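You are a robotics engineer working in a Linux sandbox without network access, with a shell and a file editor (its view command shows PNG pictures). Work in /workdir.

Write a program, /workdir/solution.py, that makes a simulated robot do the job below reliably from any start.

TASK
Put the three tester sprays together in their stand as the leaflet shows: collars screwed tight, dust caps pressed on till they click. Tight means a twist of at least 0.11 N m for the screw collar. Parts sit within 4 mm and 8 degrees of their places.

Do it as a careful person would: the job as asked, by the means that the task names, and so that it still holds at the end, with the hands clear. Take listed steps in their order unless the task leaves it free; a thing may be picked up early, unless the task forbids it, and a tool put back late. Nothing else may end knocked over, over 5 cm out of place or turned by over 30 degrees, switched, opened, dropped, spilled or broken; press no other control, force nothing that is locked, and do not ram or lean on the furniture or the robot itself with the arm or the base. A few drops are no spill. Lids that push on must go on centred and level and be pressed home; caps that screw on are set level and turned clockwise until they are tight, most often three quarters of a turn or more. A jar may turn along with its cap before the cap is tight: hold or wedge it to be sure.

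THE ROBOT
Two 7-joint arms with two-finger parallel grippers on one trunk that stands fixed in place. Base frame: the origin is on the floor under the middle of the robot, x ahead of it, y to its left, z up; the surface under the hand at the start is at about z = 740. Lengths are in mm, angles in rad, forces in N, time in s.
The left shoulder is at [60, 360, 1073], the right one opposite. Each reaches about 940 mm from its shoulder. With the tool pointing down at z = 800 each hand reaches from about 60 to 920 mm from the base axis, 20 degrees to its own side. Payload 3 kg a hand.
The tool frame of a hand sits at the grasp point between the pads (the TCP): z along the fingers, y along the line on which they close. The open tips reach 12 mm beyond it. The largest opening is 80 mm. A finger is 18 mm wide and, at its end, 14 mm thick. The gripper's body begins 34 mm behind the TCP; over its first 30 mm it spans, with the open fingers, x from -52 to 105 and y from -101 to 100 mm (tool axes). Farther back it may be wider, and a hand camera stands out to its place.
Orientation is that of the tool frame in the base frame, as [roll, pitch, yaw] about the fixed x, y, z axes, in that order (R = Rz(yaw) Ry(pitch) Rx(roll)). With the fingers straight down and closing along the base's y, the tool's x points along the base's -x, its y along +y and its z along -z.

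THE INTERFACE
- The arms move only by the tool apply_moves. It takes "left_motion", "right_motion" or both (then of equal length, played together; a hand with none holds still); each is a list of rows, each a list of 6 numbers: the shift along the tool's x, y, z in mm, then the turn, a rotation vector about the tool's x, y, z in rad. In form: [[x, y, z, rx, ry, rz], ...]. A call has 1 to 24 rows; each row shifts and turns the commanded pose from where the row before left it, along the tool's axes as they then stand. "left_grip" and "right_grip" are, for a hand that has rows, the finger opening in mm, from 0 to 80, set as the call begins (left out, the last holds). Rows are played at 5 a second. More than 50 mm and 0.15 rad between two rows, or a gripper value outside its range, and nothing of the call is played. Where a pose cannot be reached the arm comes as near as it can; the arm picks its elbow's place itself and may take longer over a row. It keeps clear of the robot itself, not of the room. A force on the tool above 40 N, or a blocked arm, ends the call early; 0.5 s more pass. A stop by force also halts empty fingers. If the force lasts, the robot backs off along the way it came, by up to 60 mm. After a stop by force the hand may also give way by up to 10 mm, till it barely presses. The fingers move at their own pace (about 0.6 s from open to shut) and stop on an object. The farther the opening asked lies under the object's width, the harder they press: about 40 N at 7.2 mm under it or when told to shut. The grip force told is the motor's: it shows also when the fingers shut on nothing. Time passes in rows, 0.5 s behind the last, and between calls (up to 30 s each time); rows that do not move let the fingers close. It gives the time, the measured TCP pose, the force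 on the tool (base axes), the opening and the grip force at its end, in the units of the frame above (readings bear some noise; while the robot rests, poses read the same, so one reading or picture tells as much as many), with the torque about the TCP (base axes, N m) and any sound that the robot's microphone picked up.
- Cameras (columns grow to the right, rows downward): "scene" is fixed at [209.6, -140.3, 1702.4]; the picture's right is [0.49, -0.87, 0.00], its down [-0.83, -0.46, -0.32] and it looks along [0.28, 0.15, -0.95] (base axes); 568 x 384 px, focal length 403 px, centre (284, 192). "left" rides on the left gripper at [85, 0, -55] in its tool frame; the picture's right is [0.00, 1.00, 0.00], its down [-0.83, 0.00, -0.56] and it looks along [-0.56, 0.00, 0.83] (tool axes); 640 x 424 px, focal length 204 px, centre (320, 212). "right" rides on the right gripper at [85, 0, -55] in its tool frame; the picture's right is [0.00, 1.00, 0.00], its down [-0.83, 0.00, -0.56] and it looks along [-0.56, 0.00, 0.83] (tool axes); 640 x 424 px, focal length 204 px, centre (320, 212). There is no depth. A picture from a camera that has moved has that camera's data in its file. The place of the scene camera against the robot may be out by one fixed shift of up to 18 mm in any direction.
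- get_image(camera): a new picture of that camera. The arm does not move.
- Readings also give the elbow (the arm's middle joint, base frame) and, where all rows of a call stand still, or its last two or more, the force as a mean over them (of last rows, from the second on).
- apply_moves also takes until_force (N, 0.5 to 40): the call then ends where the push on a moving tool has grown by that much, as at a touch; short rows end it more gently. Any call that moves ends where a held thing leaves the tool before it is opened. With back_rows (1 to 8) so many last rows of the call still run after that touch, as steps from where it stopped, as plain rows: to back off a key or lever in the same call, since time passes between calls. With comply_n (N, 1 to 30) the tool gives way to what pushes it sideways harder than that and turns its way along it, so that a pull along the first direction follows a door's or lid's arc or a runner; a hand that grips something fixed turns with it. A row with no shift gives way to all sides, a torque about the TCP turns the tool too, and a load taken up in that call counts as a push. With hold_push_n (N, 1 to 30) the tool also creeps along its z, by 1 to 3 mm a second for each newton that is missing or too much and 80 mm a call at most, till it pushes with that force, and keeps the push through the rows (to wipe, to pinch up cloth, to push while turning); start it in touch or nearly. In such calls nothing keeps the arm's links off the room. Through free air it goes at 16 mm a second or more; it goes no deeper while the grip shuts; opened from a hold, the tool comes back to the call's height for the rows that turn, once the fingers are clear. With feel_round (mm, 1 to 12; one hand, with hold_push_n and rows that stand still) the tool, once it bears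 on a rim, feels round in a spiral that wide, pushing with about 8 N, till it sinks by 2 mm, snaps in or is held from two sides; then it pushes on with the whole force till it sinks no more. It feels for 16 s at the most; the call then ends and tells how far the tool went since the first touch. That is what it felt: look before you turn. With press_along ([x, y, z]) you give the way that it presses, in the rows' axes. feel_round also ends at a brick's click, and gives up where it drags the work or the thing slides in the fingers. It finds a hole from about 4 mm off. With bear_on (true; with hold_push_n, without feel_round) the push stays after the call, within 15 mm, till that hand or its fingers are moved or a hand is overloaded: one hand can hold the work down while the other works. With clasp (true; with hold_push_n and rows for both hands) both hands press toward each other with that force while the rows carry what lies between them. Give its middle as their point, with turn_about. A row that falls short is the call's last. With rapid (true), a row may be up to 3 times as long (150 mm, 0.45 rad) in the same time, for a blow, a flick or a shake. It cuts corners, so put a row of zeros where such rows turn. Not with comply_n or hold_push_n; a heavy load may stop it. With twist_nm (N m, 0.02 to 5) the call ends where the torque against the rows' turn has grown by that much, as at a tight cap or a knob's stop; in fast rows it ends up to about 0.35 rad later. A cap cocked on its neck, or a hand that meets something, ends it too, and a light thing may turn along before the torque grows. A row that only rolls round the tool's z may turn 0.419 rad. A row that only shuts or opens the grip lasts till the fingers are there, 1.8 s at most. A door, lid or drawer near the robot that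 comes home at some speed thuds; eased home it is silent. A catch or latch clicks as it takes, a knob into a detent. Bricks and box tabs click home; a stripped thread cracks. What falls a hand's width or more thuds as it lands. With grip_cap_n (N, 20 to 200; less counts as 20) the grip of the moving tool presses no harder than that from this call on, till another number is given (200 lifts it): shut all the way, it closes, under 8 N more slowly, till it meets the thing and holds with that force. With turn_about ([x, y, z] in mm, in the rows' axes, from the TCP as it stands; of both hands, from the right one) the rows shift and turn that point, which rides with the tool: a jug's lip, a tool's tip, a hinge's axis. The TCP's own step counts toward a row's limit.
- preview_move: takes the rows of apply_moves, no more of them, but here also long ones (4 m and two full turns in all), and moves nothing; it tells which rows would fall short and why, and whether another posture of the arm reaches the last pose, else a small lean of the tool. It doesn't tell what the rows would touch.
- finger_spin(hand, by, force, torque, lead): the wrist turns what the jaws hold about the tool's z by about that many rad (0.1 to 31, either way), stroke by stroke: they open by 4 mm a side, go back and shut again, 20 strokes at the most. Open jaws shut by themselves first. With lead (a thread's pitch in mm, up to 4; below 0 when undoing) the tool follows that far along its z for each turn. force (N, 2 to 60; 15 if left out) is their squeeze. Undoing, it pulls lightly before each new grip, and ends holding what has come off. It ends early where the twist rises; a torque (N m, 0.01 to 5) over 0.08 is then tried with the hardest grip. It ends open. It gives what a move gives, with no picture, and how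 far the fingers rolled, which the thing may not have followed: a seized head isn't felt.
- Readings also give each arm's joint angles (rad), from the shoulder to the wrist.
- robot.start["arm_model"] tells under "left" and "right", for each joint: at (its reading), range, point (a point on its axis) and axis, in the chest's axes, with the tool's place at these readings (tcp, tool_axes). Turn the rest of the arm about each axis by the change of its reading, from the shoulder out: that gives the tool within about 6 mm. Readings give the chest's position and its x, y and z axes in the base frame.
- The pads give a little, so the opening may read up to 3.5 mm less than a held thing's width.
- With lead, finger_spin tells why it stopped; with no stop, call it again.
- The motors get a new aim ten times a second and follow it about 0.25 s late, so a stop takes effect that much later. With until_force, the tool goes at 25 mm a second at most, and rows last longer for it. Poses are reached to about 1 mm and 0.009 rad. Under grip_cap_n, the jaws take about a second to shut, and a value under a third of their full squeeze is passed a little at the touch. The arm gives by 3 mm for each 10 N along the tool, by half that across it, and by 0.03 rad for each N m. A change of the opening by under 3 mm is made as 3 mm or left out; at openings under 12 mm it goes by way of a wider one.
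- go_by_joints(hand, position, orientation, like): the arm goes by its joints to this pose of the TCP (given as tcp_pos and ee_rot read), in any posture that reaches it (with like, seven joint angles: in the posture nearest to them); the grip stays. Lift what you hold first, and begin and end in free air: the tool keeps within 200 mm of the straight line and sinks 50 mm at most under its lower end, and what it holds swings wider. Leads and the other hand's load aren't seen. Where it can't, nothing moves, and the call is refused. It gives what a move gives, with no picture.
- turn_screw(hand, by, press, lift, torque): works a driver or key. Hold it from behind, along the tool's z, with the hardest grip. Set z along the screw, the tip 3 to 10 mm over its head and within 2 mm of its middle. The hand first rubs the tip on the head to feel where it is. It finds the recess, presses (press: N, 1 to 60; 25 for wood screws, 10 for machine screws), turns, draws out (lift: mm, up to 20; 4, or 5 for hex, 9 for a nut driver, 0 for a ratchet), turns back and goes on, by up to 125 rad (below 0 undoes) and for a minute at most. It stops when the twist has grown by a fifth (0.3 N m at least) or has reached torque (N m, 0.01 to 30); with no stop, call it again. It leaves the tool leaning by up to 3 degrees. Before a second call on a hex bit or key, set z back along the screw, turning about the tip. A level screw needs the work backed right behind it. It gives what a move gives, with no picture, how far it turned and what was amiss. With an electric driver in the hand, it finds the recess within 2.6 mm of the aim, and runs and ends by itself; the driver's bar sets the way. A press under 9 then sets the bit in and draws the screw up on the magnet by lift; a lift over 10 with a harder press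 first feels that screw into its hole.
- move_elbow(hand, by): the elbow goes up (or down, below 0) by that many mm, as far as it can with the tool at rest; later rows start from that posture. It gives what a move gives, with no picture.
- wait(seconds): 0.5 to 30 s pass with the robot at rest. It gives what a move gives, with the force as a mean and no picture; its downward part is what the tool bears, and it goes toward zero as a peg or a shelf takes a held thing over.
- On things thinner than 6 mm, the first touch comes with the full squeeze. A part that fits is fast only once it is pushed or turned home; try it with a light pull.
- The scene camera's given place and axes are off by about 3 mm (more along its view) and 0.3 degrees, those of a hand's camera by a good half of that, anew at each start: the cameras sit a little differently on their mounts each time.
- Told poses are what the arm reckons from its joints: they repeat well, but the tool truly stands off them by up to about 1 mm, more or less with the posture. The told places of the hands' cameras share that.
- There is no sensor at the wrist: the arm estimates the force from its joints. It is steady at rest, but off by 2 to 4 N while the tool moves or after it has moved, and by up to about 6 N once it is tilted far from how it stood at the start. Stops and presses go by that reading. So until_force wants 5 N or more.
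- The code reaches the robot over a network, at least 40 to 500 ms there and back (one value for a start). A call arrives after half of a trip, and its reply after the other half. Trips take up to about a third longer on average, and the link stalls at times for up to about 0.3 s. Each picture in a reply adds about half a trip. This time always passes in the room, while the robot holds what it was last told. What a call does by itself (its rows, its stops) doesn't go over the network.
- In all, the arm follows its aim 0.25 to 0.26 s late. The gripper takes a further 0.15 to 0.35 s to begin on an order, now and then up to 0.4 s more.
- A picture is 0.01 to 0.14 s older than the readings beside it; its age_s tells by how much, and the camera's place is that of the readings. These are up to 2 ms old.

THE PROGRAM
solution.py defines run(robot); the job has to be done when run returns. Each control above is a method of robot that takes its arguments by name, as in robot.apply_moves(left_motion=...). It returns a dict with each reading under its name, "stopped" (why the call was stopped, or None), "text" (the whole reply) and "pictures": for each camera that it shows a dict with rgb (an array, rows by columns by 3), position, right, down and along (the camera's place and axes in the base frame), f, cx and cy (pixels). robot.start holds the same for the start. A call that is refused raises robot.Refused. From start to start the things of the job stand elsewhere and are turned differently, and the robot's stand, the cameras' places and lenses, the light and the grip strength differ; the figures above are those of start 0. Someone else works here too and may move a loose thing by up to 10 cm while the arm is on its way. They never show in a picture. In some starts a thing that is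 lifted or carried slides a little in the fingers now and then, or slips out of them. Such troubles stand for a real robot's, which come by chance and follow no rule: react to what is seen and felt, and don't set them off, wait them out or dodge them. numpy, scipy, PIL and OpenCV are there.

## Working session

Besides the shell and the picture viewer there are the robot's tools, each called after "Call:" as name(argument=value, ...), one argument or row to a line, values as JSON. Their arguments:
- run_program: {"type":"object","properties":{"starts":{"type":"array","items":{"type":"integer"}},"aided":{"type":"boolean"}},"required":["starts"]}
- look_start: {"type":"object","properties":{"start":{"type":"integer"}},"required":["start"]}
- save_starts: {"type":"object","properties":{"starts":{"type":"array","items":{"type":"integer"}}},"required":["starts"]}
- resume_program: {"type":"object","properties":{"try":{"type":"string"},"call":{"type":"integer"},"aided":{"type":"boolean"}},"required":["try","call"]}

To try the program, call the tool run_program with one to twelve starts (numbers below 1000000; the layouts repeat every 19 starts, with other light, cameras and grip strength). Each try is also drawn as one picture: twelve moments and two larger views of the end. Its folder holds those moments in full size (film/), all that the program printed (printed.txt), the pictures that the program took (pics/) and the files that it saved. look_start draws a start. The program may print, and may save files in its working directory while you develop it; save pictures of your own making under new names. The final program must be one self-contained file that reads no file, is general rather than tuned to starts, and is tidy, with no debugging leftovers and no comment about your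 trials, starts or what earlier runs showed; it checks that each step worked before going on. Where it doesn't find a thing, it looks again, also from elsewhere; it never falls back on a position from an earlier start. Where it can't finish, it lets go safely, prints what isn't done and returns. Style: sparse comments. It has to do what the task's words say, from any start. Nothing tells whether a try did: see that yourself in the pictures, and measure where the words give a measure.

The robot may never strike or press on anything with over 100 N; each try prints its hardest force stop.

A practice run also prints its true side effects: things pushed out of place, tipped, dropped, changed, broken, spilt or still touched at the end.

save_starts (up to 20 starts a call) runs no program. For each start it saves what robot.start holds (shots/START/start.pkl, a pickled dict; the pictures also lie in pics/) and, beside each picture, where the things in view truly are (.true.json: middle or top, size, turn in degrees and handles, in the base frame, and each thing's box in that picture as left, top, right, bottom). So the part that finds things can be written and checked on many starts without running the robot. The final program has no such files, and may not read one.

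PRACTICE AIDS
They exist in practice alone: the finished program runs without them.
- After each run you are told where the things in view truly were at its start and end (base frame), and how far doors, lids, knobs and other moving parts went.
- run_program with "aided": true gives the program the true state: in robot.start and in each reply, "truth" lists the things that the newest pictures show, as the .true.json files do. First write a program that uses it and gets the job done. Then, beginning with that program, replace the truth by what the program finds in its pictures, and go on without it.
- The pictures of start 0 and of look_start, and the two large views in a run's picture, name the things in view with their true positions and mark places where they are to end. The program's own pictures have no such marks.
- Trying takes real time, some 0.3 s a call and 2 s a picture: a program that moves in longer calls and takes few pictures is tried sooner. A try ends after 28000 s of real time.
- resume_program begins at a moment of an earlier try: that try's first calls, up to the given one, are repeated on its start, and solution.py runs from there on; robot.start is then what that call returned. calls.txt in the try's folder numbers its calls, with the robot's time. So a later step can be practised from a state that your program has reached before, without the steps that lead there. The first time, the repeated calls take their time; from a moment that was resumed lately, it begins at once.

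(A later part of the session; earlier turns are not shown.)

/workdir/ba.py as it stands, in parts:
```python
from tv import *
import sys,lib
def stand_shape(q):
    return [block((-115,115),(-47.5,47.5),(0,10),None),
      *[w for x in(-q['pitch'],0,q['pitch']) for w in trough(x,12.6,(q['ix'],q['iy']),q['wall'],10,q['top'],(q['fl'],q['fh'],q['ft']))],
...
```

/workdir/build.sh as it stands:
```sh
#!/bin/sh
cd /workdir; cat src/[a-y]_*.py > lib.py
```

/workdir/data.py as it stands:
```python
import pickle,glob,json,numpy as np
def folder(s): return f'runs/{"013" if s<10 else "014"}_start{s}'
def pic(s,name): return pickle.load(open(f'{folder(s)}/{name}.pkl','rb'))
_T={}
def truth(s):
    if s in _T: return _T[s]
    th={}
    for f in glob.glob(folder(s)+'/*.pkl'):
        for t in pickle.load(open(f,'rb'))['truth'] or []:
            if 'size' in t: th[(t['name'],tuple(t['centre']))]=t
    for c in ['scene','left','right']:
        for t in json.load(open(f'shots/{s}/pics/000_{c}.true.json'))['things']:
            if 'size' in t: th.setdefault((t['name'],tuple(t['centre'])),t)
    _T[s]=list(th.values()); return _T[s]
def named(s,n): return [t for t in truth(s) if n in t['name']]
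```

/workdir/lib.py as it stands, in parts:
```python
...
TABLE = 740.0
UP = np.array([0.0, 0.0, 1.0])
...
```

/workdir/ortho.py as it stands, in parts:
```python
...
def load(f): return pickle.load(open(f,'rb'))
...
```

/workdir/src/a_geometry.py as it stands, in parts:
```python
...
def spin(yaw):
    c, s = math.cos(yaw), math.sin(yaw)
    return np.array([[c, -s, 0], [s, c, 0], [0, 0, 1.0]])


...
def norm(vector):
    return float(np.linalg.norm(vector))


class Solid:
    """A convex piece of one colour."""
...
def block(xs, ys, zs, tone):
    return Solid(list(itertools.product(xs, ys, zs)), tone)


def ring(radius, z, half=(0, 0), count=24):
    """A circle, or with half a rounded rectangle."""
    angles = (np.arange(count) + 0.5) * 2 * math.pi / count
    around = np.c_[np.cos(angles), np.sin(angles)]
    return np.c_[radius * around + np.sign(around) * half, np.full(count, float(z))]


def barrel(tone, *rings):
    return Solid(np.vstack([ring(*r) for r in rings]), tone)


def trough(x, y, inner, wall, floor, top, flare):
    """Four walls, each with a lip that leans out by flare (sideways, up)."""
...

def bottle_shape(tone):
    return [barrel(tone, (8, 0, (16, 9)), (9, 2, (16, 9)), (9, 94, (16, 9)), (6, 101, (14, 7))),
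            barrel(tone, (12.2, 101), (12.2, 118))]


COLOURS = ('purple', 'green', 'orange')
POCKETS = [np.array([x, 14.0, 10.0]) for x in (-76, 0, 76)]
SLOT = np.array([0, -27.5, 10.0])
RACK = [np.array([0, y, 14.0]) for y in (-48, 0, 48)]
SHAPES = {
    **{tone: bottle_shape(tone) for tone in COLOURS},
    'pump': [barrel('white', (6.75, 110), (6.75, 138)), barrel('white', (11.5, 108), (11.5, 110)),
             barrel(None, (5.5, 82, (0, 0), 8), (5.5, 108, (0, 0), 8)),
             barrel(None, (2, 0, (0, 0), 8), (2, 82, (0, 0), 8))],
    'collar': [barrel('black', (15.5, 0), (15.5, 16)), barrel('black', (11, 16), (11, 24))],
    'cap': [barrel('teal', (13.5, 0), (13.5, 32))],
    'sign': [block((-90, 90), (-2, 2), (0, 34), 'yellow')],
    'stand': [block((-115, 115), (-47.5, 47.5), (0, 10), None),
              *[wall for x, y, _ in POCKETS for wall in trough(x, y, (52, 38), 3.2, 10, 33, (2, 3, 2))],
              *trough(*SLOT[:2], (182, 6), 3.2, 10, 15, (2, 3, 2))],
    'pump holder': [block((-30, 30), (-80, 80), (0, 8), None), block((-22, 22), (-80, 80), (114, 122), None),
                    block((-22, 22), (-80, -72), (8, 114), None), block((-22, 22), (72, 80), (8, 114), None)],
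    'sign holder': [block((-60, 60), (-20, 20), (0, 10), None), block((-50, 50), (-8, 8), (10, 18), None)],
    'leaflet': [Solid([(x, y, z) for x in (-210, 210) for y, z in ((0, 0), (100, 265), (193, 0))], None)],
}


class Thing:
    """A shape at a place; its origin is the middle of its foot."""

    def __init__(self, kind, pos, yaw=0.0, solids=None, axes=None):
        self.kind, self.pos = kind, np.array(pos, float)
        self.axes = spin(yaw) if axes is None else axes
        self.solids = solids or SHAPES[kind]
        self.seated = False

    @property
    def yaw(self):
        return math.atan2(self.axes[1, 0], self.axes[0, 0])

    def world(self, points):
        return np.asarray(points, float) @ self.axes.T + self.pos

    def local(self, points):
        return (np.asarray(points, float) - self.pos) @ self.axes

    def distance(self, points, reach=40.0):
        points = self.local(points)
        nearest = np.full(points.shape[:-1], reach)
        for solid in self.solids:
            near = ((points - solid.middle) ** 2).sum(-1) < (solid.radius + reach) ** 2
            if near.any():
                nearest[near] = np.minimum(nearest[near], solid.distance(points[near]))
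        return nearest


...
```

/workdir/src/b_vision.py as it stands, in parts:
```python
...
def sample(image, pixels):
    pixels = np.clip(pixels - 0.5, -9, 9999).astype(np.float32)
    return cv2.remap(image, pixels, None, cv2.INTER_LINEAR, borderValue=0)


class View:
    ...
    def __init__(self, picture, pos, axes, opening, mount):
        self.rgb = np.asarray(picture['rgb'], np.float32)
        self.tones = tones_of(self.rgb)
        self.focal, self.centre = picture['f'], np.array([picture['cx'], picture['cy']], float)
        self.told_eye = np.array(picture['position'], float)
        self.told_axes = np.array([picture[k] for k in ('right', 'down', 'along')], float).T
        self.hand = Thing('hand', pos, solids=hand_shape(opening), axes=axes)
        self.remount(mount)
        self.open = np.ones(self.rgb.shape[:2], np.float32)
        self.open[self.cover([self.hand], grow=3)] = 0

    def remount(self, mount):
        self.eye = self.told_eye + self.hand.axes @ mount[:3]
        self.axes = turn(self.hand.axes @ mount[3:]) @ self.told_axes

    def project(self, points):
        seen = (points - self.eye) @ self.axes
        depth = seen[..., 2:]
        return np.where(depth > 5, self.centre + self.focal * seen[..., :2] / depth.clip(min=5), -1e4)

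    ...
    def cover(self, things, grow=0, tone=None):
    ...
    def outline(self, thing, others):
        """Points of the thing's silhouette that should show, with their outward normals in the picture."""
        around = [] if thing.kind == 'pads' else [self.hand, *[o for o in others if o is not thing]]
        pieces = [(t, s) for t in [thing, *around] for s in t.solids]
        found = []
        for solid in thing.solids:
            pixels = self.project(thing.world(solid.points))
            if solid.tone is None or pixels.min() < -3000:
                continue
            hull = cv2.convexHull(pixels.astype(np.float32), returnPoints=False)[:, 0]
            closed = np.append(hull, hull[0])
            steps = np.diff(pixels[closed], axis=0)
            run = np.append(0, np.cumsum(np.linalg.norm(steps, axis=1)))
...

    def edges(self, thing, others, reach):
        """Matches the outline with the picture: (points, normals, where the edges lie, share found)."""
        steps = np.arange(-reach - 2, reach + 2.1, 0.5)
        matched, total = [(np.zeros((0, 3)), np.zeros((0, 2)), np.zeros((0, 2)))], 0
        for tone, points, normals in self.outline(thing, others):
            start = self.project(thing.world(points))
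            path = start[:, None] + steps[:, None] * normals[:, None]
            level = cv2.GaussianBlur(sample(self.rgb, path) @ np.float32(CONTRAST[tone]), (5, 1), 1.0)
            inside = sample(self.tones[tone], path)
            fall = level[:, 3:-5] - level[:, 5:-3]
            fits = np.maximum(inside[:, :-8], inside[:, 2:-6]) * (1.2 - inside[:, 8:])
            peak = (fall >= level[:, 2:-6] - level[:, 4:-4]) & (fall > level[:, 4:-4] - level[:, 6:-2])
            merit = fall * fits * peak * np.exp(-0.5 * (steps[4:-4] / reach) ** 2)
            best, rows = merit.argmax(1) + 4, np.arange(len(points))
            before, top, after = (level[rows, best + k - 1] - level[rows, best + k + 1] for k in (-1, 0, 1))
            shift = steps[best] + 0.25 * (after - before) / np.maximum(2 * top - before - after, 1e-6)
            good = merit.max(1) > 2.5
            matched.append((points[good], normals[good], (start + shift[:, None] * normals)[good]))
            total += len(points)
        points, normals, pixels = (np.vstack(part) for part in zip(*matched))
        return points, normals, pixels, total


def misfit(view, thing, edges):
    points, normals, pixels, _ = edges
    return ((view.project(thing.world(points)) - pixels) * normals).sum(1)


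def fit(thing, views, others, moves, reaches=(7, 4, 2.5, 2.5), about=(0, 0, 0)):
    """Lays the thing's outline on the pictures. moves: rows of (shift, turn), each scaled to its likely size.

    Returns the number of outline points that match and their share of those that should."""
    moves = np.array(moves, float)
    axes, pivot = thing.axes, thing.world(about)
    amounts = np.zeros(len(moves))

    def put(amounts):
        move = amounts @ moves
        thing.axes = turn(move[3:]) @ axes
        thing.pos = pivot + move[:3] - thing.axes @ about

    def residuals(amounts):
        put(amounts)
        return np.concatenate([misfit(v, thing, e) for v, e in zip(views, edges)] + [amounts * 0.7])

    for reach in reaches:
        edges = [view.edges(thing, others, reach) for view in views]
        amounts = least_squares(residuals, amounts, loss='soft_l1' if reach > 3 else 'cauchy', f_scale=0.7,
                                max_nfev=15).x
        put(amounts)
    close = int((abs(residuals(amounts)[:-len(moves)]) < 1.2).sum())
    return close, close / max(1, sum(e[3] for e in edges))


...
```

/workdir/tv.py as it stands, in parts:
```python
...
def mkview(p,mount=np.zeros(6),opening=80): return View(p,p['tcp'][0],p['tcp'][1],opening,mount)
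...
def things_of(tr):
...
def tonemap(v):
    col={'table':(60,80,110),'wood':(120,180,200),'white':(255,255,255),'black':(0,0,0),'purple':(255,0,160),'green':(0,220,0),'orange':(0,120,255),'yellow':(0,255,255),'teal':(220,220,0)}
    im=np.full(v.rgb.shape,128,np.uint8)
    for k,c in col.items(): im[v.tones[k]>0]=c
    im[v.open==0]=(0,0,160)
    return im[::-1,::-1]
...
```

View /workdir/v/a.png

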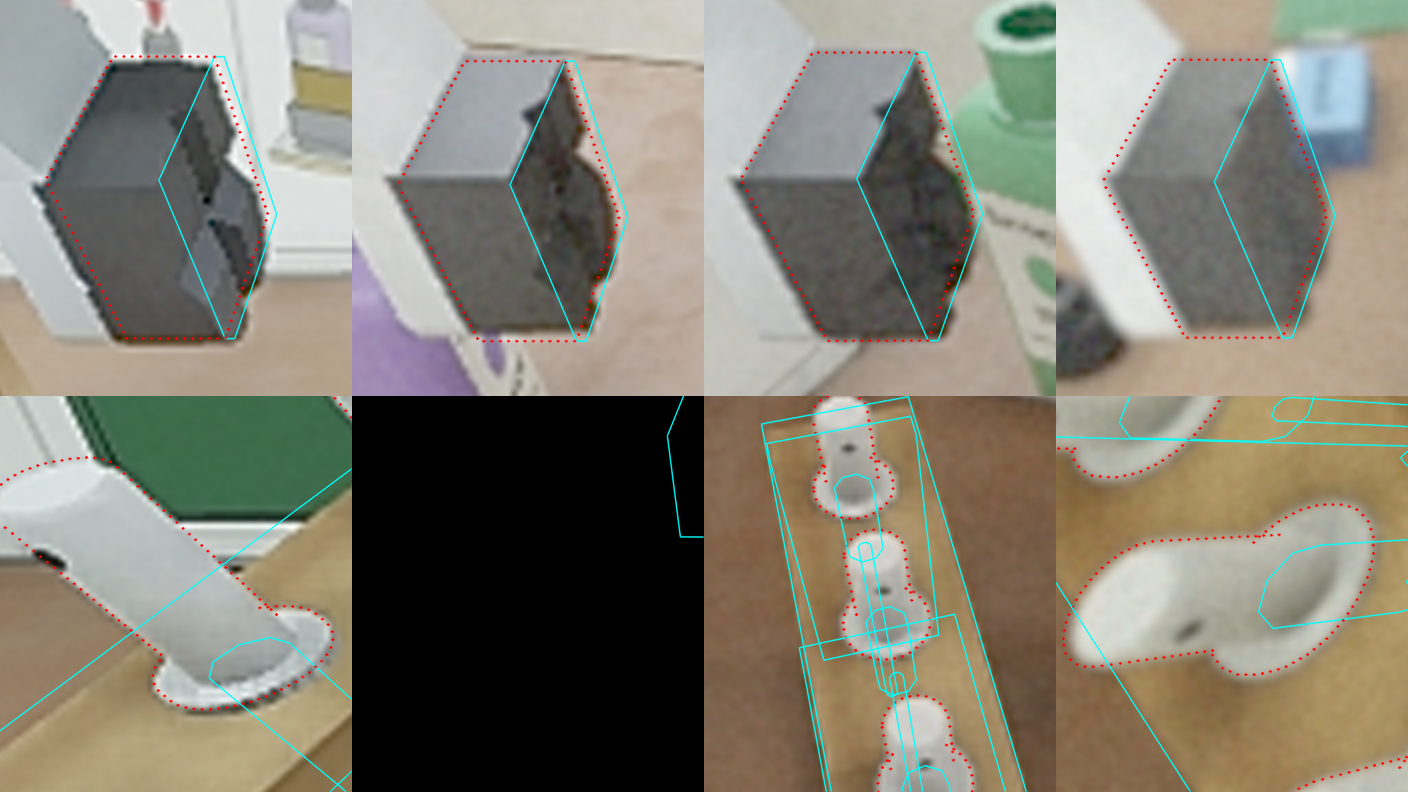

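```bash
cd /workdir; python - <<'E'
s=open('src/b_vision.py').read()
s=s.replace("""        around = [] if thing.kind == 'pads' else [self.hand, *[o for o in others if o is not thing]]
        pieces = [(t, s) for t in [thing, *around] for s in t.solids]
""","""        pieces = [(t, s) for t in [thing, self.hand, *[o for o in others if o is not thing]] for s in t.solids]
""")
s=s.replace("def edges(self, thing, others, reach):\n        \"\"\"Matches the outline with the picture: (points, normals, where the edges lie, share found).\"\"\"","def edges(self, thing, outline, reach):\n        \"\"\"Seeks an outline in the picture: points found, normals, where their edges lie, number sought.\"\"\"")
s=s.replace("in self.outline(thing, others):\n            start","in outline:\n            start")
s=s.replace("view.edges(thing, others, reach) for","view.edges(thing, view.outline(thing, others), reach) for")
s=s.replace("        self.remount(mount)\n","        self.opening = opening\n        self.remount(mount)\n")
s+='''

PAD_FACE = (9.0, 1.0, 9.0, -3.5, 11.5)


def calibrate(views):
    """Finds how a camera truly sits from the near faces of its hand's pads; None if they don't show."""
    x, inner, outer, back, tip = PAD_FACE
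    likely = np.array([1.6] * 3 + [0.0023] * 3)

    def pad_outline(view):
        found = []
        for side in (-1, 1):
            corners = np.array([(x, side * (view.opening / 2 + y), z)
                                for y, z in ((outer, back), (outer, tip), (inner, tip))])
            pixels = view.project(view.hand.world(corners))
            for a, b, count in ((0, 1, 14), (1, 2, 9)):
                normal = (pixels[b] - pixels[a]) @ [[0, -1], [1, 0]]
                normal *= np.sign(normal @ (pixels[1] - pixels.mean(0))) / norm(normal)
                points = corners[a] + np.linspace(0.2, 0.8, count)[:, None] * (corners[b] - corners[a])
                found.append(('black', points, np.tile(normal, (count, 1))))
        return found

    def residuals(amounts):
        for view in views:
            view.remount(amounts * likely)
        return np.concatenate([misfit(v, v.hand, e) for v, e in zip(views, edges)] + [amounts * 0.5])

    amounts = np.zeros(6)
    for reach in (10, 7, 4, 2.5, 2.5):
        edges = [view.edges(view.hand, pad_outline(view), reach) for view in views]
        amounts = least_squares(residuals, amounts, loss='soft_l1' if reach > 3 else 'cauchy', f_scale=0.5).x
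        close = (abs(residuals(amounts)) < 0.8).sum() / sum(e[3] for e in edges)
    return amounts * likely if close > 0.6 else None
'''
open('src/b_vision.py','w').write(s)
s=open('src/a_geometry.py').read()
a=s.index('def bottle_shape'); b=s.index('class Thing')
s=s[:a]+'''def bottle_shape(tone):
    half = (13.9, 6.8)
    return [barrel(tone, (9.1, 0, half), (11, 3, half), (11, 91.6, half), (9, 97.8, half), (5, 100.6, half)),
            barrel(tone, (11.9, 100.6), (11.9, 118))]


COLOURS = ('purple', 'green', 'orange')
POCKETS = [np.array([x, 12.6, 10.0]) for x in (-78, 0, 78)]
SLOT = np.array([0, -27.5, 10.0])
RACK = [np.array([0, y, 14.0]) for y in (-48, 0, 48)]
SHAPES = {
    **{tone: bottle_shape(tone) for tone in COLOURS},
    'pump': [barrel('white', (7.15, 110), (7.15, 137), (5.5, 138)), barrel('white', (11.1, 108), (11.1, 110)),
             barrel(None, (5.5, 82, (0, 0), 8), (5.5, 108, (0, 0), 8)),
             barrel(None, (2, 0, (0, 0), 8), (2, 82, (0, 0), 8))],
    'collar': [barrel('black', (15.6, 0), (15.6, 15.6)), barrel('black', (11, 15.6), (11, 22.5), (9.2, 24))],
    'cap': [barrel('teal', (13.5, 0), (13.5, 30.1), (11.7, 32))],
    'sign': [block((-90, 90), (-1.9, 1.9), (0, 34), 'yellow')],
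    'stand': [block((-115, 115), (-47.5, 47.5), (0, 10), None),
              *[wall for x, y, _ in POCKETS for wall in trough(x, y, (51.5, 37.8), 4, 10, 32.1, (2.1, 1, 2.1))],
              *trough(*SLOT[:2], (181.1, 4.7), 4.2, 10, 13, (2.3, 3.2, 1.5))],
    'pump holder': [block((-30, 30), (-80, 80), (0, 8), None), block((-22, 22), (-80, 80), (114, 122), None),
                    block((-22, 22), (-80, -72), (8, 114), None), block((-22, 22), (72, 80), (8, 114), None)],
    'sign holder': [block((-60, 60), (-20, 20), (0, 10), None), block((-50, 50), (-8, 8), (10, 18), None)],
    'leaflet': [Solid([(x, y, z) for x in (-210, 210) for y, z in ((0, 0), (100, 265), (193, 0))], None)],
}


'''+s[b:]
open('src/a_geometry.py','w').write(s)
E
./build.sh; export OMP_NUM_THREADS=1; cat > cal.py <<'E'
from tv import *
import lib
M,Q=pickle.load(open('mounts.pkl','rb'))
D=[];A=[];C={}
for s in range(19):
    for h in('left','right'):
        m=calibrate([mkview(pic(s,h+'_'+n)) for n in('s0','s1','s2')])
        m2=calibrate([mkview(pic(s,h+'_'+n)) for n in('c0','c1','c2')])
        if m is None or m2 is None: print(s,h,m,m2,M[s,h].round(2)); continue
        C[s,h]=m
        def at(m): return m[:3]+np.cross(m[3:],np.array([-76,0,60.]))
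        D.append(np.r_[at(m)-at(M[s,h]),at(m)-at(m2)]); A.append(at(m))
D=np.array(D); print(D.mean(0).round(2),D.std(0).round(2),abs(D).max(0).round(2)); print(np.mean(A,0).round(2),np.std(A,0).round(2))
pickle.dump(C,open('padmounts.pkl','wb'))
E
python cal.py
```

```text
1 right [-1.38601708e+00  7.60791772e-01  3.22433164e+00 -2.11603887e-04
 -1.99920268e-05  8.10951123e-05] None [ 0.04  0.91  1.58  0.   -0.   -0.  ]
2 right None None [ 1.11 -1.98  1.08  0.   -0.   -0.  ]
3 right [-2.94353883e+00 -2.66277134e-01  5.30791117e+00 -1.61212455e-04
  3.15291021e-04  3.64668662e-04] None [-2.03  0.5   3.75 -0.   -0.01  0.  ]
4 right [-3.35012964e+00 -3.07249644e+00  4.70282851e+00  1.97847548e-03
  1.85117649e-04 -8.96268192e-04] None [-2.49 -3.2   2.17 -0.   -0.   -0.  ]
6 right [-2.07693966e-02 -7.81958157e-01  5.57407177e+00 -5.64034765e-04
  4.22184302e-04  5.99239610e-03] None [-0.19  0.32  3.45 -0.    0.    0.01]
7 right [-9.21160212e-01 -1.45522301e+00  5.54994631e+00  9.28238024e-04
  9.02454508e-05 -2.51521733e-04] None [-0.34 -0.46  3.88  0.    0.    0.  ]
8 right [ 7.77383998e-01 -2.99595519e+00  5.31455180e+00  3.24466119e-04
  6.43034343e-04  4.03608501e-04] None [ 0.7  -2.69  3.66  0.   -0.   -0.  ]
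9 right [ 1.05969591e+00  1.38647851e+00  3.34328378e+00 -3.14748636e-03
  8.78262823e-05  5.46809707e-04] None [ 0.62  1.44  1.5   0.   -0.    0.  ]
10 right [-1.00742660e+00 -1.29748111e+00  3.50202908e+00  5.02799254e-03
  4.77515844e-04 -1.98170652e-04] None [ 0.26 -0.99  0.85  0.   -0.   -0.  ]
12 left [ 4.88166228e-01  1.28248368e-01  7.36980134e-01  4.77109206e-03
  4.28295689e-04 -1.13045555e-03] None [ 0.56  0.24 -1.47  0.    0.   -0.  ]
13 left [ 2.98996105e+00  2.38195986e-01  3.48190049e+00  4.31317031e-04
  2.76836662e-04 -7.66099081e-04] None [ 3.07  0.2   1.76  0.    0.   -0.  ]
18 right [-2.79173688e+00  1.63062911e+00  3.57391107e+00  8.03922267e-04
  1.68178349e-04 -8.65800633e-03] None [-1.29  2.35  1.59  0.01 -0.    0.  ]
[-0.3   0.    1.81 -0.01  0.02  0.2 ] [0.5  0.28 0.41 0.45 0.36 0.49] [1.32 0.73 2.73 1.15 0.82 1.35]
[-0.29  0.25  3.18] [1.64 1.33 2.2 ]
```

```bash
cd /workdir; export OMP_NUM_THREADS=1; python - <<'E'
from tv import *
for s,h in[(1,'right'),(2,'right'),(5,'left')]:
    for n in('s0','s1','s2','c0','c1','c2'):
        p=pic(s,h+'_'+n); P,R=p['tcp']; print(s,n,np.round(R.T@(p['position']-P),2),np.round(R.T@p['along'],4),np.round(R.T@p['right'],4),p.get('age_s'))
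    d=pickle.load(open(f'shots/{s}/start.pkl','rb')); p=d['pictures'][h]; P=np.array(d[h+'_tcp_pos']);R=Rotation.from_euler('xyz',d[h+'_ee_rot']).as_matrix()
    print(s,'st',np.round(R.T@(p['position']-P),2),np.round(R.T@p['along'],4),np.round(R.T@p['right'],4),p['position'],p['along'])
print(open('runs/013_start1/calls.txt').read()[:900])
E
```

```text
1 s0 [ 86.3   -0.47 -56.2 ] [-0.5622  0.0011  0.8269] [ 1.6e-03  1.0e+00 -2.0e-04] 0.019
1 s1 [ 8.563e+01 -7.000e-02 -5.529e+01] [-0.5643 -0.0013  0.8256] [8.0e-04 1.0e+00 2.1e-03] 0.039
1 s2 [ 85.43   1.2  -55.94] [-0.5613 -0.0009  0.8276] [-1.1e-03  1.0e+00  4.0e-04] 0.035
1 c0 [ 8.64e+01 -5.00e-02 -5.57e+01] [-5.620e-01 -7.000e-04  8.271e-01] [-2.e-04  1.e+00  8.e-04] 0.015
1 c1 [ 84.46  -0.83 -55.76] [-5.632e-01  1.000e-04  8.264e-01] [9.e-04 1.e+00 6.e-04] 0.019
1 c2 [ 85.82   0.76 -55.83] [-0.5624 -0.0011  0.8269] [-1.5e-03  1.0e+00  4.0e-04] 0.046
1 st [ 85.81  -0.24 -55.73] [-5.622e-01 -4.000e-04  8.270e-01] [1.e-04 1.e+00 6.e-04] [ 394.6 -209.1 1082.6] [ 0.5605 -0.0029 -0.8281]
2 s0 [ 83.49  -0.12 -56.17] [-0.5619  0.0028  0.8272] [ 0.0018  1.     -0.0021] 0.052
2 s1 [ 84.62   0.24 -55.26] [-0.5664  0.0016  0.8241] [ 0.0011  1.     -0.0012] 0.026
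2 s2 [ 84.28  -0.84 -55.87] [-0.5646  0.      0.8253] [-0.002   1.     -0.0014] 0.045
2 c0 [ 8.389e+01 -8.000e-02 -5.537e+01] [-0.5628  0.002   0.8265] [ 0.0015  1.     -0.0015] 0.037
2 c1 [ 85.17   0.97 -56.13] [-0.5623  0.005   0.827 ] [ 0.0059  1.     -0.002 ] 0.033
2 c2 [ 84.62  -0.95 -56.34] [-0.5638 -0.0021  0.826 ] [-0.0019  1.      0.0013] 0.027
2 st [ 84.3    0.48 -55.9 ] [-5.631e-01  4.000e-04  8.263e-01] [ 0.e+00  1.e+00 -4.e-04] [ 492.9 -320.2 1178.6] [ 0.5631  0.0012 -0.8263]
5 s0 [ 85.11   0.37 -55.83] [-5.611e-01 -5.000e-04  8.279e-01] [9.0e-04 1.0e+00 1.2e-03] 0.023
5 s1 [ 85.49   0.4  -55.77] [-5.611e-01 -6.000e-04  8.278e-01] [-8.e-04  1.e+00  2.e-04] 0.043
5 s2 [ 85.22  -1.05 -55.97] [-5.623e-01 -4.000e-04  8.269e-01] [0.0016 1.     0.0016] 0.023
5 c0 [ 8.53e+01  8.00e-02 -5.57e+01] [-5.622e-01  8.000e-04  8.269e-01] [ 3.e-04  1.e+00 -8.e-04] 0.041
5 c1 [ 85.41  -0.55 -55.8 ] [-5.614e-01  5.000e-04  8.276e-01] [0.0025 1.     0.001 ] 0.028
5 c2 [ 84.32   0.22 -55.97] [-0.5618 -0.0015  0.8273] [-1.9e-03  1.0e+00  5.0e-04] 0.031
5 st [ 85.6   0.3 -55.8] [-5.621e-01 -5.000e-04  8.271e-01] [-3.e-04  1.e+00  4.e-04] [ 517.9  262.5 1151. ] [ 5.621e-01 -2.000e-04 -8.271e-01]
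1 3.1 s apply_moves
2 4.3 s apply_moves
3 4.4 s get_image
4 6.5 s apply_moves
5 6.5 s get_image
6 8.8 s apply_moves
7 8.9 s get_image
8 11.1 s apply_moves
9 12.3 s apply_moves
10 12.4 s get_image
11 15.1 s apply_moves
12 15.2 s get_image
13 19.8 s apply_moves
14 19.9 s get_image
15 22.6 s apply_moves
16 26.4 s apply_moves
17 29.3 s apply_moves
18 29.4 s get_image
19 31.5 s apply_moves
20 31.6 s get_image
21 33.8 s apply_moves
22 33.9 s get_image
23 36.2 s apply_moves
24 37.4 s apply_moves
25 37.4 s get_image
26 40.1 s apply_moves
27 40.2 s get_image
28 44.9 s apply_moves
29 45.0 s get_image
30 47.7 s apply_moves
31 52.7 s apply_moves
32 52.8 s get_image
```

```bash
cd /workdir; export OMP_NUM_THREADS=1; python - <<'E'
s=open('data.py').read()
s=s.replace("def pic(s,name): return pickle.load(open(f'{folder(s)}/{name}.pkl','rb'))","""from scipy.spatial.transform import Rotation as _R
_S={}
def startpic(s,h):
    if s not in _S: _S[s]=pickle.load(open(f'shots/{s}/start.pkl','rb'))
    d=_S[s]; return dict(d['pictures'][h],tcp=(np.array(d[h+'_tcp_pos']),_R.from_euler('xyz',d[h+'_ee_rot']).as_matrix()))
def pic(s,name):
    h=name.split('_')[0]; q=startpic(s,h)
    if name.endswith('_st'): return q
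    p=pickle.load(open(f'{folder(s)}/{name}.pkl','rb'))
    C=lambda p:np.array([p['right'],p['down'],p['along']]).T
    R=C(p)@C(q).T@q['tcp'][1]; p['tcp']=(p['position']-R@q['tcp'][1].T@(q['position']-q['tcp'][0]),R); return p""")
open('data.py','w').write(s)
s=open('cal.py').read()
s=s.replace("D=[];","import sys\nif len(sys.argv)>1: lib.PAD_FACE=eval(sys.argv[1])\nD=[];").replace("print(s,h,m,m2,M[s,h].round(2))","print(s,h,m is None,m2 is None)")
open('cal.py','w').write(s)
E
python cal.py "(9.0,1.0,9.0,-4.3,10.7)"; python cal.py "(9.0,1.0,9.5,-4.3,10.0)"
```

```text
[-0.42 -0.04  1.04 -0.02 -0.01  0.04] [0.47 0.36 0.33 0.03 0.03 0.04] [1.4  0.85 1.78 0.08 0.06 0.12]
[-0.43  0.01  2.58] [1.7  1.48 1.94]
[ 0.36 -0.04 -0.32 -0.02 -0.01  0.04] [0.47 0.36 0.34 0.03 0.05 0.04] [1.07 0.88 1.14 0.08 0.25 0.13]
[0.35 0.01 1.23] [1.72 1.49 1.95]
```

```bash
cd /workdir; export OMP_NUM_THREADS=1; (python cal.py "(9.0,1.0,9.3,-4.5,10.1)" > /tmp/a &  python cal.py "(9.0,1.0,9.2,-4.7,10.0)" >/tmp/b; wait; cat /tmp/a /tmp/b)
```

```text
[ 0.05 -0.04  0.05 -0.02 -0.01  0.04] [0.47 0.36 0.33 0.03 0.05 0.04] [0.93 0.87 0.78 0.09 0.24 0.12]
[0.04 0.01 1.59] [1.71 1.48 1.95]
[-0.1  -0.04  0.08 -0.02 -0.01  0.04] [0.47 0.36 0.33 0.03 0.03 0.04] [1.09 0.87 0.81 0.09 0.06 0.12]
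[-0.11  0.01  1.62] [1.71 1.48 1.94]
```

```bash
cd /workdir; export OMP_NUM_THREADS=1; sed -i 's/^PAD_FACE = .*/PAD_FACE = (9.0, 1.0, 9.27, -4.55, 10.05)/' src/b_vision.py; cat > src/c_search.py <<'E'


# ---------------------------------------------------------------- finding things

def spots(xs, ys):
    return np.array(list(itertools.product(xs, ys)), float)


def circle(radius, count=8):
    return ring(radius, 0, count=count)[:, :2]


def round_pattern(tone, height, radius):
    return [(tone, height, circle(7, 6), 1), (tone, height, circle(radius + 16), -0.7),
            ('table', 0, circle(radius + 24), 0.3)]


# Where each kind shows which colour: (colour, height over the table, places, weight).
PATTERNS = {
    **{tone: [(tone, 8, circle(8, 4), 0.5), (tone, 88, circle(10, 6), 0.6), (tone, 108, circle(6, 4), 0.4),
              (tone, 100, circle(48), -0.7), (tone, 0, circle(50), -0.7), ('table', 0, circle(55), 0.3)]
       for tone in COLOURS},
    'cap': round_pattern('teal', 17, 13.5),
    'collar': round_pattern('black', 10, 15.6),
    'pump': [('white', 138, circle(3, 4), 1), ('white', 124, circle(7, 6), 0.7), ('wood', 122, circle(19), 0.7)],
    'stand': [('black', 22, spots((-106, -50, -28, 28, 50, 106), (0, 25)), 0.6),
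              ('black', 22, spots((-90, -66, -12, 12, 66, 90), (-8, 33)), 0.6),
              ('black', 13, spots(range(-80, 81, 40), (-32, -23)), 0.5),
              ('yellow', 10, spots(range(-105, 106, 30), (-44,)), 0.7),
              ('white', 10, spots((-104, 104), (-34, -24)), 0.3),
              ('table', 0, spots(range(-90, 91, 45), (-60, 75)), 0.3)],
    'pump holder': [('white', 138, spots((-2, 2), (-48, 0, 48)), 0.7), ('white', 124, spots((-6, 6), (-48, 0, 48)), 0.5),
                    ('wood', 122, spots((-14, 0, 14), (-72, -24, 24, 72)), 1),
                    ('wood', 122, spots((-36, 36), (-60, 0, 60)), -0.3)],
    'sign': [('yellow', 41, spots(range(-84, 85, 14), (0,)), 1), ('yellow', 18, spots((-82, -72, 72, 82), (0,)), 0.4),
             ('yellow', 30, spots((-102, 102), (0,)), -0.4), ('yellow', 30, spots(range(-80, 81, 40), (-30, 30)), -0.4),
             ('wood', 10, spots((-50, 0, 50), (-15, 15)), 0.3)],
    'leaflet': [('white', 10, spots(range(-200, 201, 20), (4,)), 1), ('white', 90, spots(range(-200, 201, 25), (34,)), 0.5),
                ('table', 0, spots(range(-200, 201, 20), (-10,)), 1), ('white', 10, spots((-230, -220, 220, 230), (4,)), -0.5)],
}
TURNS = {'stand': np.radians(np.arange(0, 360, 3)), 'pump holder': np.radians(np.arange(0, 180, 5)),
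         'sign': np.radians(np.arange(0, 180, 2)), 'leaflet': np.radians(np.arange(-130, -49, 2))}
BENCH = ((240, 1100), (-480, 520))


def candidates(kind, views, known, area=BENCH, count=6):
    """The places where the kind's colour pattern suits the pictures best: (score, x, y, yaw)."""
    pattern = PATTERNS[kind]
    cell = 5.0 if kind == 'leaflet' else 3.0
    pad = int(max(np.linalg.norm(places, axis=1).max() for _, _, places, _ in pattern) / cell) + 2
    xs, ys = (np.arange(low - pad * cell, high + pad * cell, cell) for low, high in area)
    grid = np.stack(np.meshgrid(xs, ys, [TABLE], indexing='ij'), -1)[:, :, 0]
    clear = [view.open * ~view.cover(known, grow=2) for view in views]
    layers = {}
    for tone, height in {entry[:2] for entry in pattern}:
        pixels = [view.project(grid + height * UP) for view in views]
        votes = sum(sample((2 * v.tones[tone] - 1) * c, p) for v, c, p in zip(views, clear, pixels))
        layers[tone, height] = votes / (sum(sample(c, p) for c, p in zip(clear, pixels)) + 0.3)
    rows, columns = len(xs) - 2 * pad, len(ys) - 2 * pad
    best, yaws = np.full((rows, columns), -9.0), np.zeros((rows, columns))
    for yaw in TURNS.get(kind, [0.0]):
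        score = np.zeros((rows, columns), np.float32)
        for tone, height, places, weight in pattern:
            for i, j in np.round(places @ spin(yaw)[:2, :2].T / cell).astype(int) + pad:
                score += layers[tone, height][i:i + rows, j:j + columns] * np.float32(weight / len(places))
        yaws[score > best] = yaw
        best = np.maximum(best, score)
    best = cv2.GaussianBlur(best, (0, 0), 0.7) / sum(abs(entry[3]) for entry in pattern)
    found, apart = [], 300 if kind == 'leaflet' else 27
    for _ in range(count):
        i, j = np.unravel_index(best.argmax(), best.shape)
        found.append((best[i, j], xs[i + pad], ys[j + pad], yaws[i, j]))
        best[np.hypot(*np.ogrid[-i:rows - i, -j:columns - j]) * cell < apart] = -9
    return found
E
./build.sh; cat > det.py <<'E'
from tv import *
import time,sys
C=pickle.load(open('padmounts.pkl','rb'))
def views_of(s,names=('s0','s1','s2')): return [mkview(pic(s,h+'_'+n),C[s,h]) for h in('left','right') for n in names]
if __name__=='__main__':
  for s in range(int(sys.argv[1]),int(sys.argv[2])):
    vs=views_of(s); T=things_of(truth(s)); known=[]; o=[]; t0=time.time()
    for kind,n in[('purple',1),('green',1),('orange',1),('pump holder',1),('stand',1),('sign',1),('leaflet',2),('cap',3),('collar',3)]:
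        c=candidates(kind,vs,known,count=n+1,area=((650,1100),(-300,800)) if kind=='leaflet' else BENCH)
        tr=[t for t in T if t.kind==kind]
        e=[min([norm(t.pos[:2]-x[1:3]) for t in tr]+[999]) for x in c]
        o.append(f"{kind[:4]} "+' '.join(f"{x[0]:.2f}"+(f"({d:.0f})" if d>6 and i<n else '') for i,(x,d) in enumerate(zip(c,e))))
        known+=[Thing(kind,[x[1],x[2],TABLE],x[3]) for x in c[:n]] if kind=='leaflet' else tr
        if kind=='pump holder': known+=[t for t in T if t.kind=='pump']
    print(s,'|'.join(o),round(time.time()-t0,1))
E
python det.py 0 10 > /tmp/a & python det.py 10 19 >/tmp/b; wait; cat /tmp/a /tmp/b
```

```text
0 purp 0.72(10) 0.51|gree 0.66(10) 0.56|oran 0.72(16) 0.51|pump 0.74 0.45|stan 0.50 0.24|sign 0.76 0.35|leaf 0.85(7) 0.84(518) 0.12|cap 0.94 0.93 0.90 0.44|coll 0.90 0.90 0.87 0.52 1.6
1 purp 0.80(11) 0.58|gree 0.79(14) 0.65|oran 0.59(9) 0.47|pump 0.72 0.42|stan 0.52 0.28|sign 0.55 0.26|leaf 0.86(999) 0.81(999) 0.13|cap 0.93 0.90 0.82 0.38|coll 0.88 0.87 0.84(6) 0.47 1.5
2 purp 0.75(12) 0.51|gree 0.73(8) 0.55|oran 0.58(12) 0.45|pump 0.71 0.45|stan 0.44 0.18|sign 0.66 0.31|leaf 0.88(601) 0.71(11) 0.17|cap 0.88 0.82 0.81 0.42|coll 0.94 0.91 0.89 0.46 1.5
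3 purp 0.78(10) 0.51|gree 0.82 0.47|oran 0.77 0.48|pump 0.64 0.32|stan 0.55 0.24|sign 0.61 0.24|leaf 0.85(999) 0.84(999) 0.18|cap 0.89 0.85 0.84 0.34|coll 0.95 0.90(6) 0.77 0.47 1.5
4 purp 0.74(8) 0.34|gree 0.80(8) 0.44|oran 0.78(9) 0.44|pump 0.75 0.47|stan 0.50 0.17|sign 0.72 0.39|leaf 0.89(999) 0.87(999) 0.22|cap 0.80 0.80 0.74(8) 0.34|coll 0.95 0.91 0.78 0.47 1.5
5 purp 0.76(11) 0.54|gree 0.73 0.45|oran 0.61 0.48|pump 0.74 0.38|stan 0.47 0.26|sign 0.67 0.30|leaf 0.83 0.83(535) 0.20|cap 0.93 0.91 0.85 0.34|coll 0.90 0.90 0.84 0.52 1.5
6 purp 0.67(11) 0.55|gree 0.77(6) 0.48|oran 0.58(14) 0.49|pump 0.69 0.41|stan 0.48 0.24|sign 0.68 0.34|leaf 0.83 0.83(595) 0.20|cap 0.89 0.86 0.84(8) 0.47|coll 0.92 0.91 0.89 0.47 1.5
7 purp 0.82(15) 0.72|gree 0.81(7) 0.64|oran 0.66(8) 0.48|pump 0.62 0.43|stan 0.51 0.30|sign 0.61 0.31|leaf 0.85(999) 0.83(999) 0.26|cap 0.92 0.84 0.82 0.45|coll 0.93 0.86 0.79 0.47 1.5
8 purp 0.75(8) 0.42|gree 0.74 0.42|oran 0.76(14) 0.46|pump 0.65 0.41|stan 0.45 0.17|sign 0.53 0.26|leaf 0.88(506) 0.80(7) 0.13|cap 0.85(6) 0.82 0.78(6) 0.42|coll 0.95 0.93 0.90 0.46 1.5
9 purp 0.80(11) 0.58|gree 0.80 0.50|oran 0.75(13) 0.51|pump 0.65 0.46|stan 0.52 0.16|sign 0.61 0.32|leaf 0.86(999) 0.77(999) 0.18|cap 0.88 0.87 0.85 0.38|coll 0.94 0.94 0.90 0.52 1.6
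10 purp 0.81(9) 0.52|gree 0.73(6) 0.48|oran 0.49(323) 0.47|pump 0.54 0.30|stan 0.36 0.10|sign 0.54 0.25|leaf 0.82(488) 0.80(7) 0.27|cap 0.90 0.85 0.81 0.35|coll 0.88 0.84 0.82(8) 0.47 1.7
11 purp 0.74 0.39|gree 0.83(10) 0.69|oran 0.78(13) 0.49|pump 0.65 0.35|stan 0.42 0.23|sign 0.57 0.31|leaf 0.85(999) 0.81(999) 0.10|cap 0.94 0.92 0.85 0.40|coll 0.95 0.94 0.87 0.47 1.6
12 purp 0.76(9) 0.41|gree 0.68(10) 0.44|oran 0.63(13) 0.44|pump 0.29(590) 0.29|stan 0.21 0.15|sign 0.48 0.25|leaf 0.86(496) 0.76(8) 0.13|cap 0.91 0.90 0.78 0.33|coll 0.77(8) 0.72(7) 0.65(7) 0.46 1.6
13 purp 0.73(11) 0.64|gree 0.74(10) 0.62|oran 0.75(8) 0.48|pump 0.62 0.31|stan 0.44 0.26|sign 0.47 0.25|leaf 0.86(540) 0.83 0.07|cap 0.86 0.85 0.83 0.41|coll 0.94 0.92 0.83(7) 0.48 1.6
14 purp 0.69(11) 0.48|gree 0.79 0.51|oran 0.73(13) 0.49|pump 0.70 0.42|stan 0.51 0.25|sign 0.66 0.34|leaf 0.88(999) 0.85(999) 0.15|cap 0.85 0.83 0.82 0.36|coll 0.94 0.93 0.87(7) 0.46 1.6
15 purp 0.80(10) 0.59|gree 0.81 0.53|oran 0.69(12) 0.50|pump 0.77 0.48|stan 0.44 0.12|sign 0.62 0.29|leaf 0.85(531) 0.82 0.12|cap 0.93 0.83 0.80 0.36|coll 0.90 0.88 0.82(8) 0.51 1.5
16 purp 0.78(15) 0.66|gree 0.64(9) 0.48|oran 0.63(9) 0.47|pump 0.31 0.21|stan 0.50 0.13|sign 0.48 0.23|leaf 0.84(999) 0.84(999) 0.25|cap 0.91 0.83 0.81 0.42|coll 0.94 0.93 0.89 0.47 1.5
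17 purp 0.74(9) 0.42|gree 0.82(8) 0.46|oran 0.57(12) 0.48|pump 0.71 0.39|stan 0.47 0.30|sign 0.54 0.30|leaf 0.87(999) 0.86(999) 0.25|cap 0.92 0.85 0.68(7) 0.36|coll 0.93 0.93 0.91 0.46 1.6
18 purp 0.72 0.47|gree 0.76(11) 0.62|oran 0.67(13) 0.47|pump 0.79 0.44|stan 0.47 0.19|sign 0.72 0.36|leaf 0.87(598) 0.77 0.21|cap 0.91 0.91 0.87 0.34|coll 0.92 0.90 0.89 0.46 1.5
```

```bash
cd /workdir; export OMP_NUM_THREADS=1; python - <<'E'
from det import *
for s in (1,4,10,12,16):
  for h in('left','right'):
    o=[]
    for n in('s0','s1','s2','c0','c1'):
        v=mkview(pic(s,h+'_'+n)); L=np.log(v.rgb+6); m=v.tones['table']>0; a=L[...,0]-L[...,1]; b=L[...,1]-L[...,2]
        o.append('T %.2f %.2f %3d P %.2f %.2f'%(np.median(a[m]),np.median(b[m]),np.median(v.rgb.max(-1)[m]),np.median(a[400:]),np.median(b[400:])))
    print(s,h[0],' | '.join(o))
ims=[]
for s,n in[(12,'left_s1'),(12,'right_s1'),(16,'left_s1')]:
    v=mkview(pic(s,n)); ims.append(v.rgb[::-1,::-1,::-1].astype(np.uint8)); ims.append(tonemap(v))
grid([cv2.resize(i,None,fx=.75,fy=.75,interpolation=cv2.INTER_AREA) for i in ims[::2]+ims[1::2]],3)
E
```

```text
1 l T 0.23 0.27 150 P -0.03 0.01 | T 0.24 0.25 124 P -0.02 0.02 | T 0.25 0.27 124 P -0.01 0.02 | T 0.23 0.24 121 P 0.02 0.05 | T 0.26 0.28 116 P 0.00 0.04
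1 r T 0.19 0.23 113 P -0.08 -0.04 | T 0.18 0.21 109 P -0.07 -0.02 | T 0.18 0.21 118 P -0.06 -0.03 | T 0.18 0.20 117 P -0.05 0.00 | T 0.20 0.23 113 P -0.05 -0.01
4 l T 0.25 0.32 134 P -0.04 0.05 | T 0.25 0.31 117 P -0.02 0.07 | T 0.26 0.33 114 P -0.03 0.06 | T 0.25 0.31 115 P 0.02 0.09 | T 0.27 0.34 116 P -0.01 0.10
4 r T 0.27 0.30 107 P -0.04 0.01 | T 0.26 0.29  97 P -0.01 0.03 | T 0.26 0.29  97 P -0.01 0.01 | T 0.26 0.29 104 P 0.01 0.06 | T 0.26 0.30 107 P -0.01 0.04
10 l T 0.19 0.17 110 P -0.09 -0.07 | T 0.19 0.17 110 P -0.07 -0.05 | T 0.21 0.19  91 P -0.07 -0.05 | T 0.18 0.16  99 P -0.03 -0.02 | T 0.22 0.20  91 P -0.06 -0.03
10 r T 0.21 0.16 123 P -0.07 -0.09 | T 0.21 0.16 113 P -0.04 -0.06 | T 0.21 0.16 110 P -0.04 -0.05 | T 0.20 0.14 116 P -0.03 -0.07 | T 0.23 0.17 115 P -0.05 -0.06
12 l T 0.19 0.13 128 P -0.07 -0.11 | T 0.20 0.13 114 P -0.06 -0.09 | T 0.20 0.14 106 P -0.06 -0.08 | T 0.20 0.13 105 P -0.04 -0.09 | T 0.21 0.14 106 P -0.04 -0.06
12 r T 0.20 0.18 115 P -0.05 -0.04 | T 0.21 0.18 107 P -0.01 0.00 | T 0.21 0.18 101 P -0.02 -0.02 | T 0.19 0.17 117 P 0.01 0.01 | T 0.21 0.18 111 P -0.02 -0.01
16 l T 0.29 0.25 127 P 0.04 0.01 | T 0.29 0.23 130 P 0.04 0.01 | T 0.31 0.25 122 P 0.05 0.02 | T 0.28 0.23 122 P 0.06 0.03 | T 0.31 0.25 122 P 0.06 0.04
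16 r T 0.21 0.19 109 P -0.07 -0.05 | T 0.20 0.18 114 P -0.05 -0.04 | T 0.20 0.18 111 P -0.05 -0.04 | T 0.20 0.17 102 P -0.01 -0.02 | T 0.21 0.18 116 P -0.04 -0.03
```

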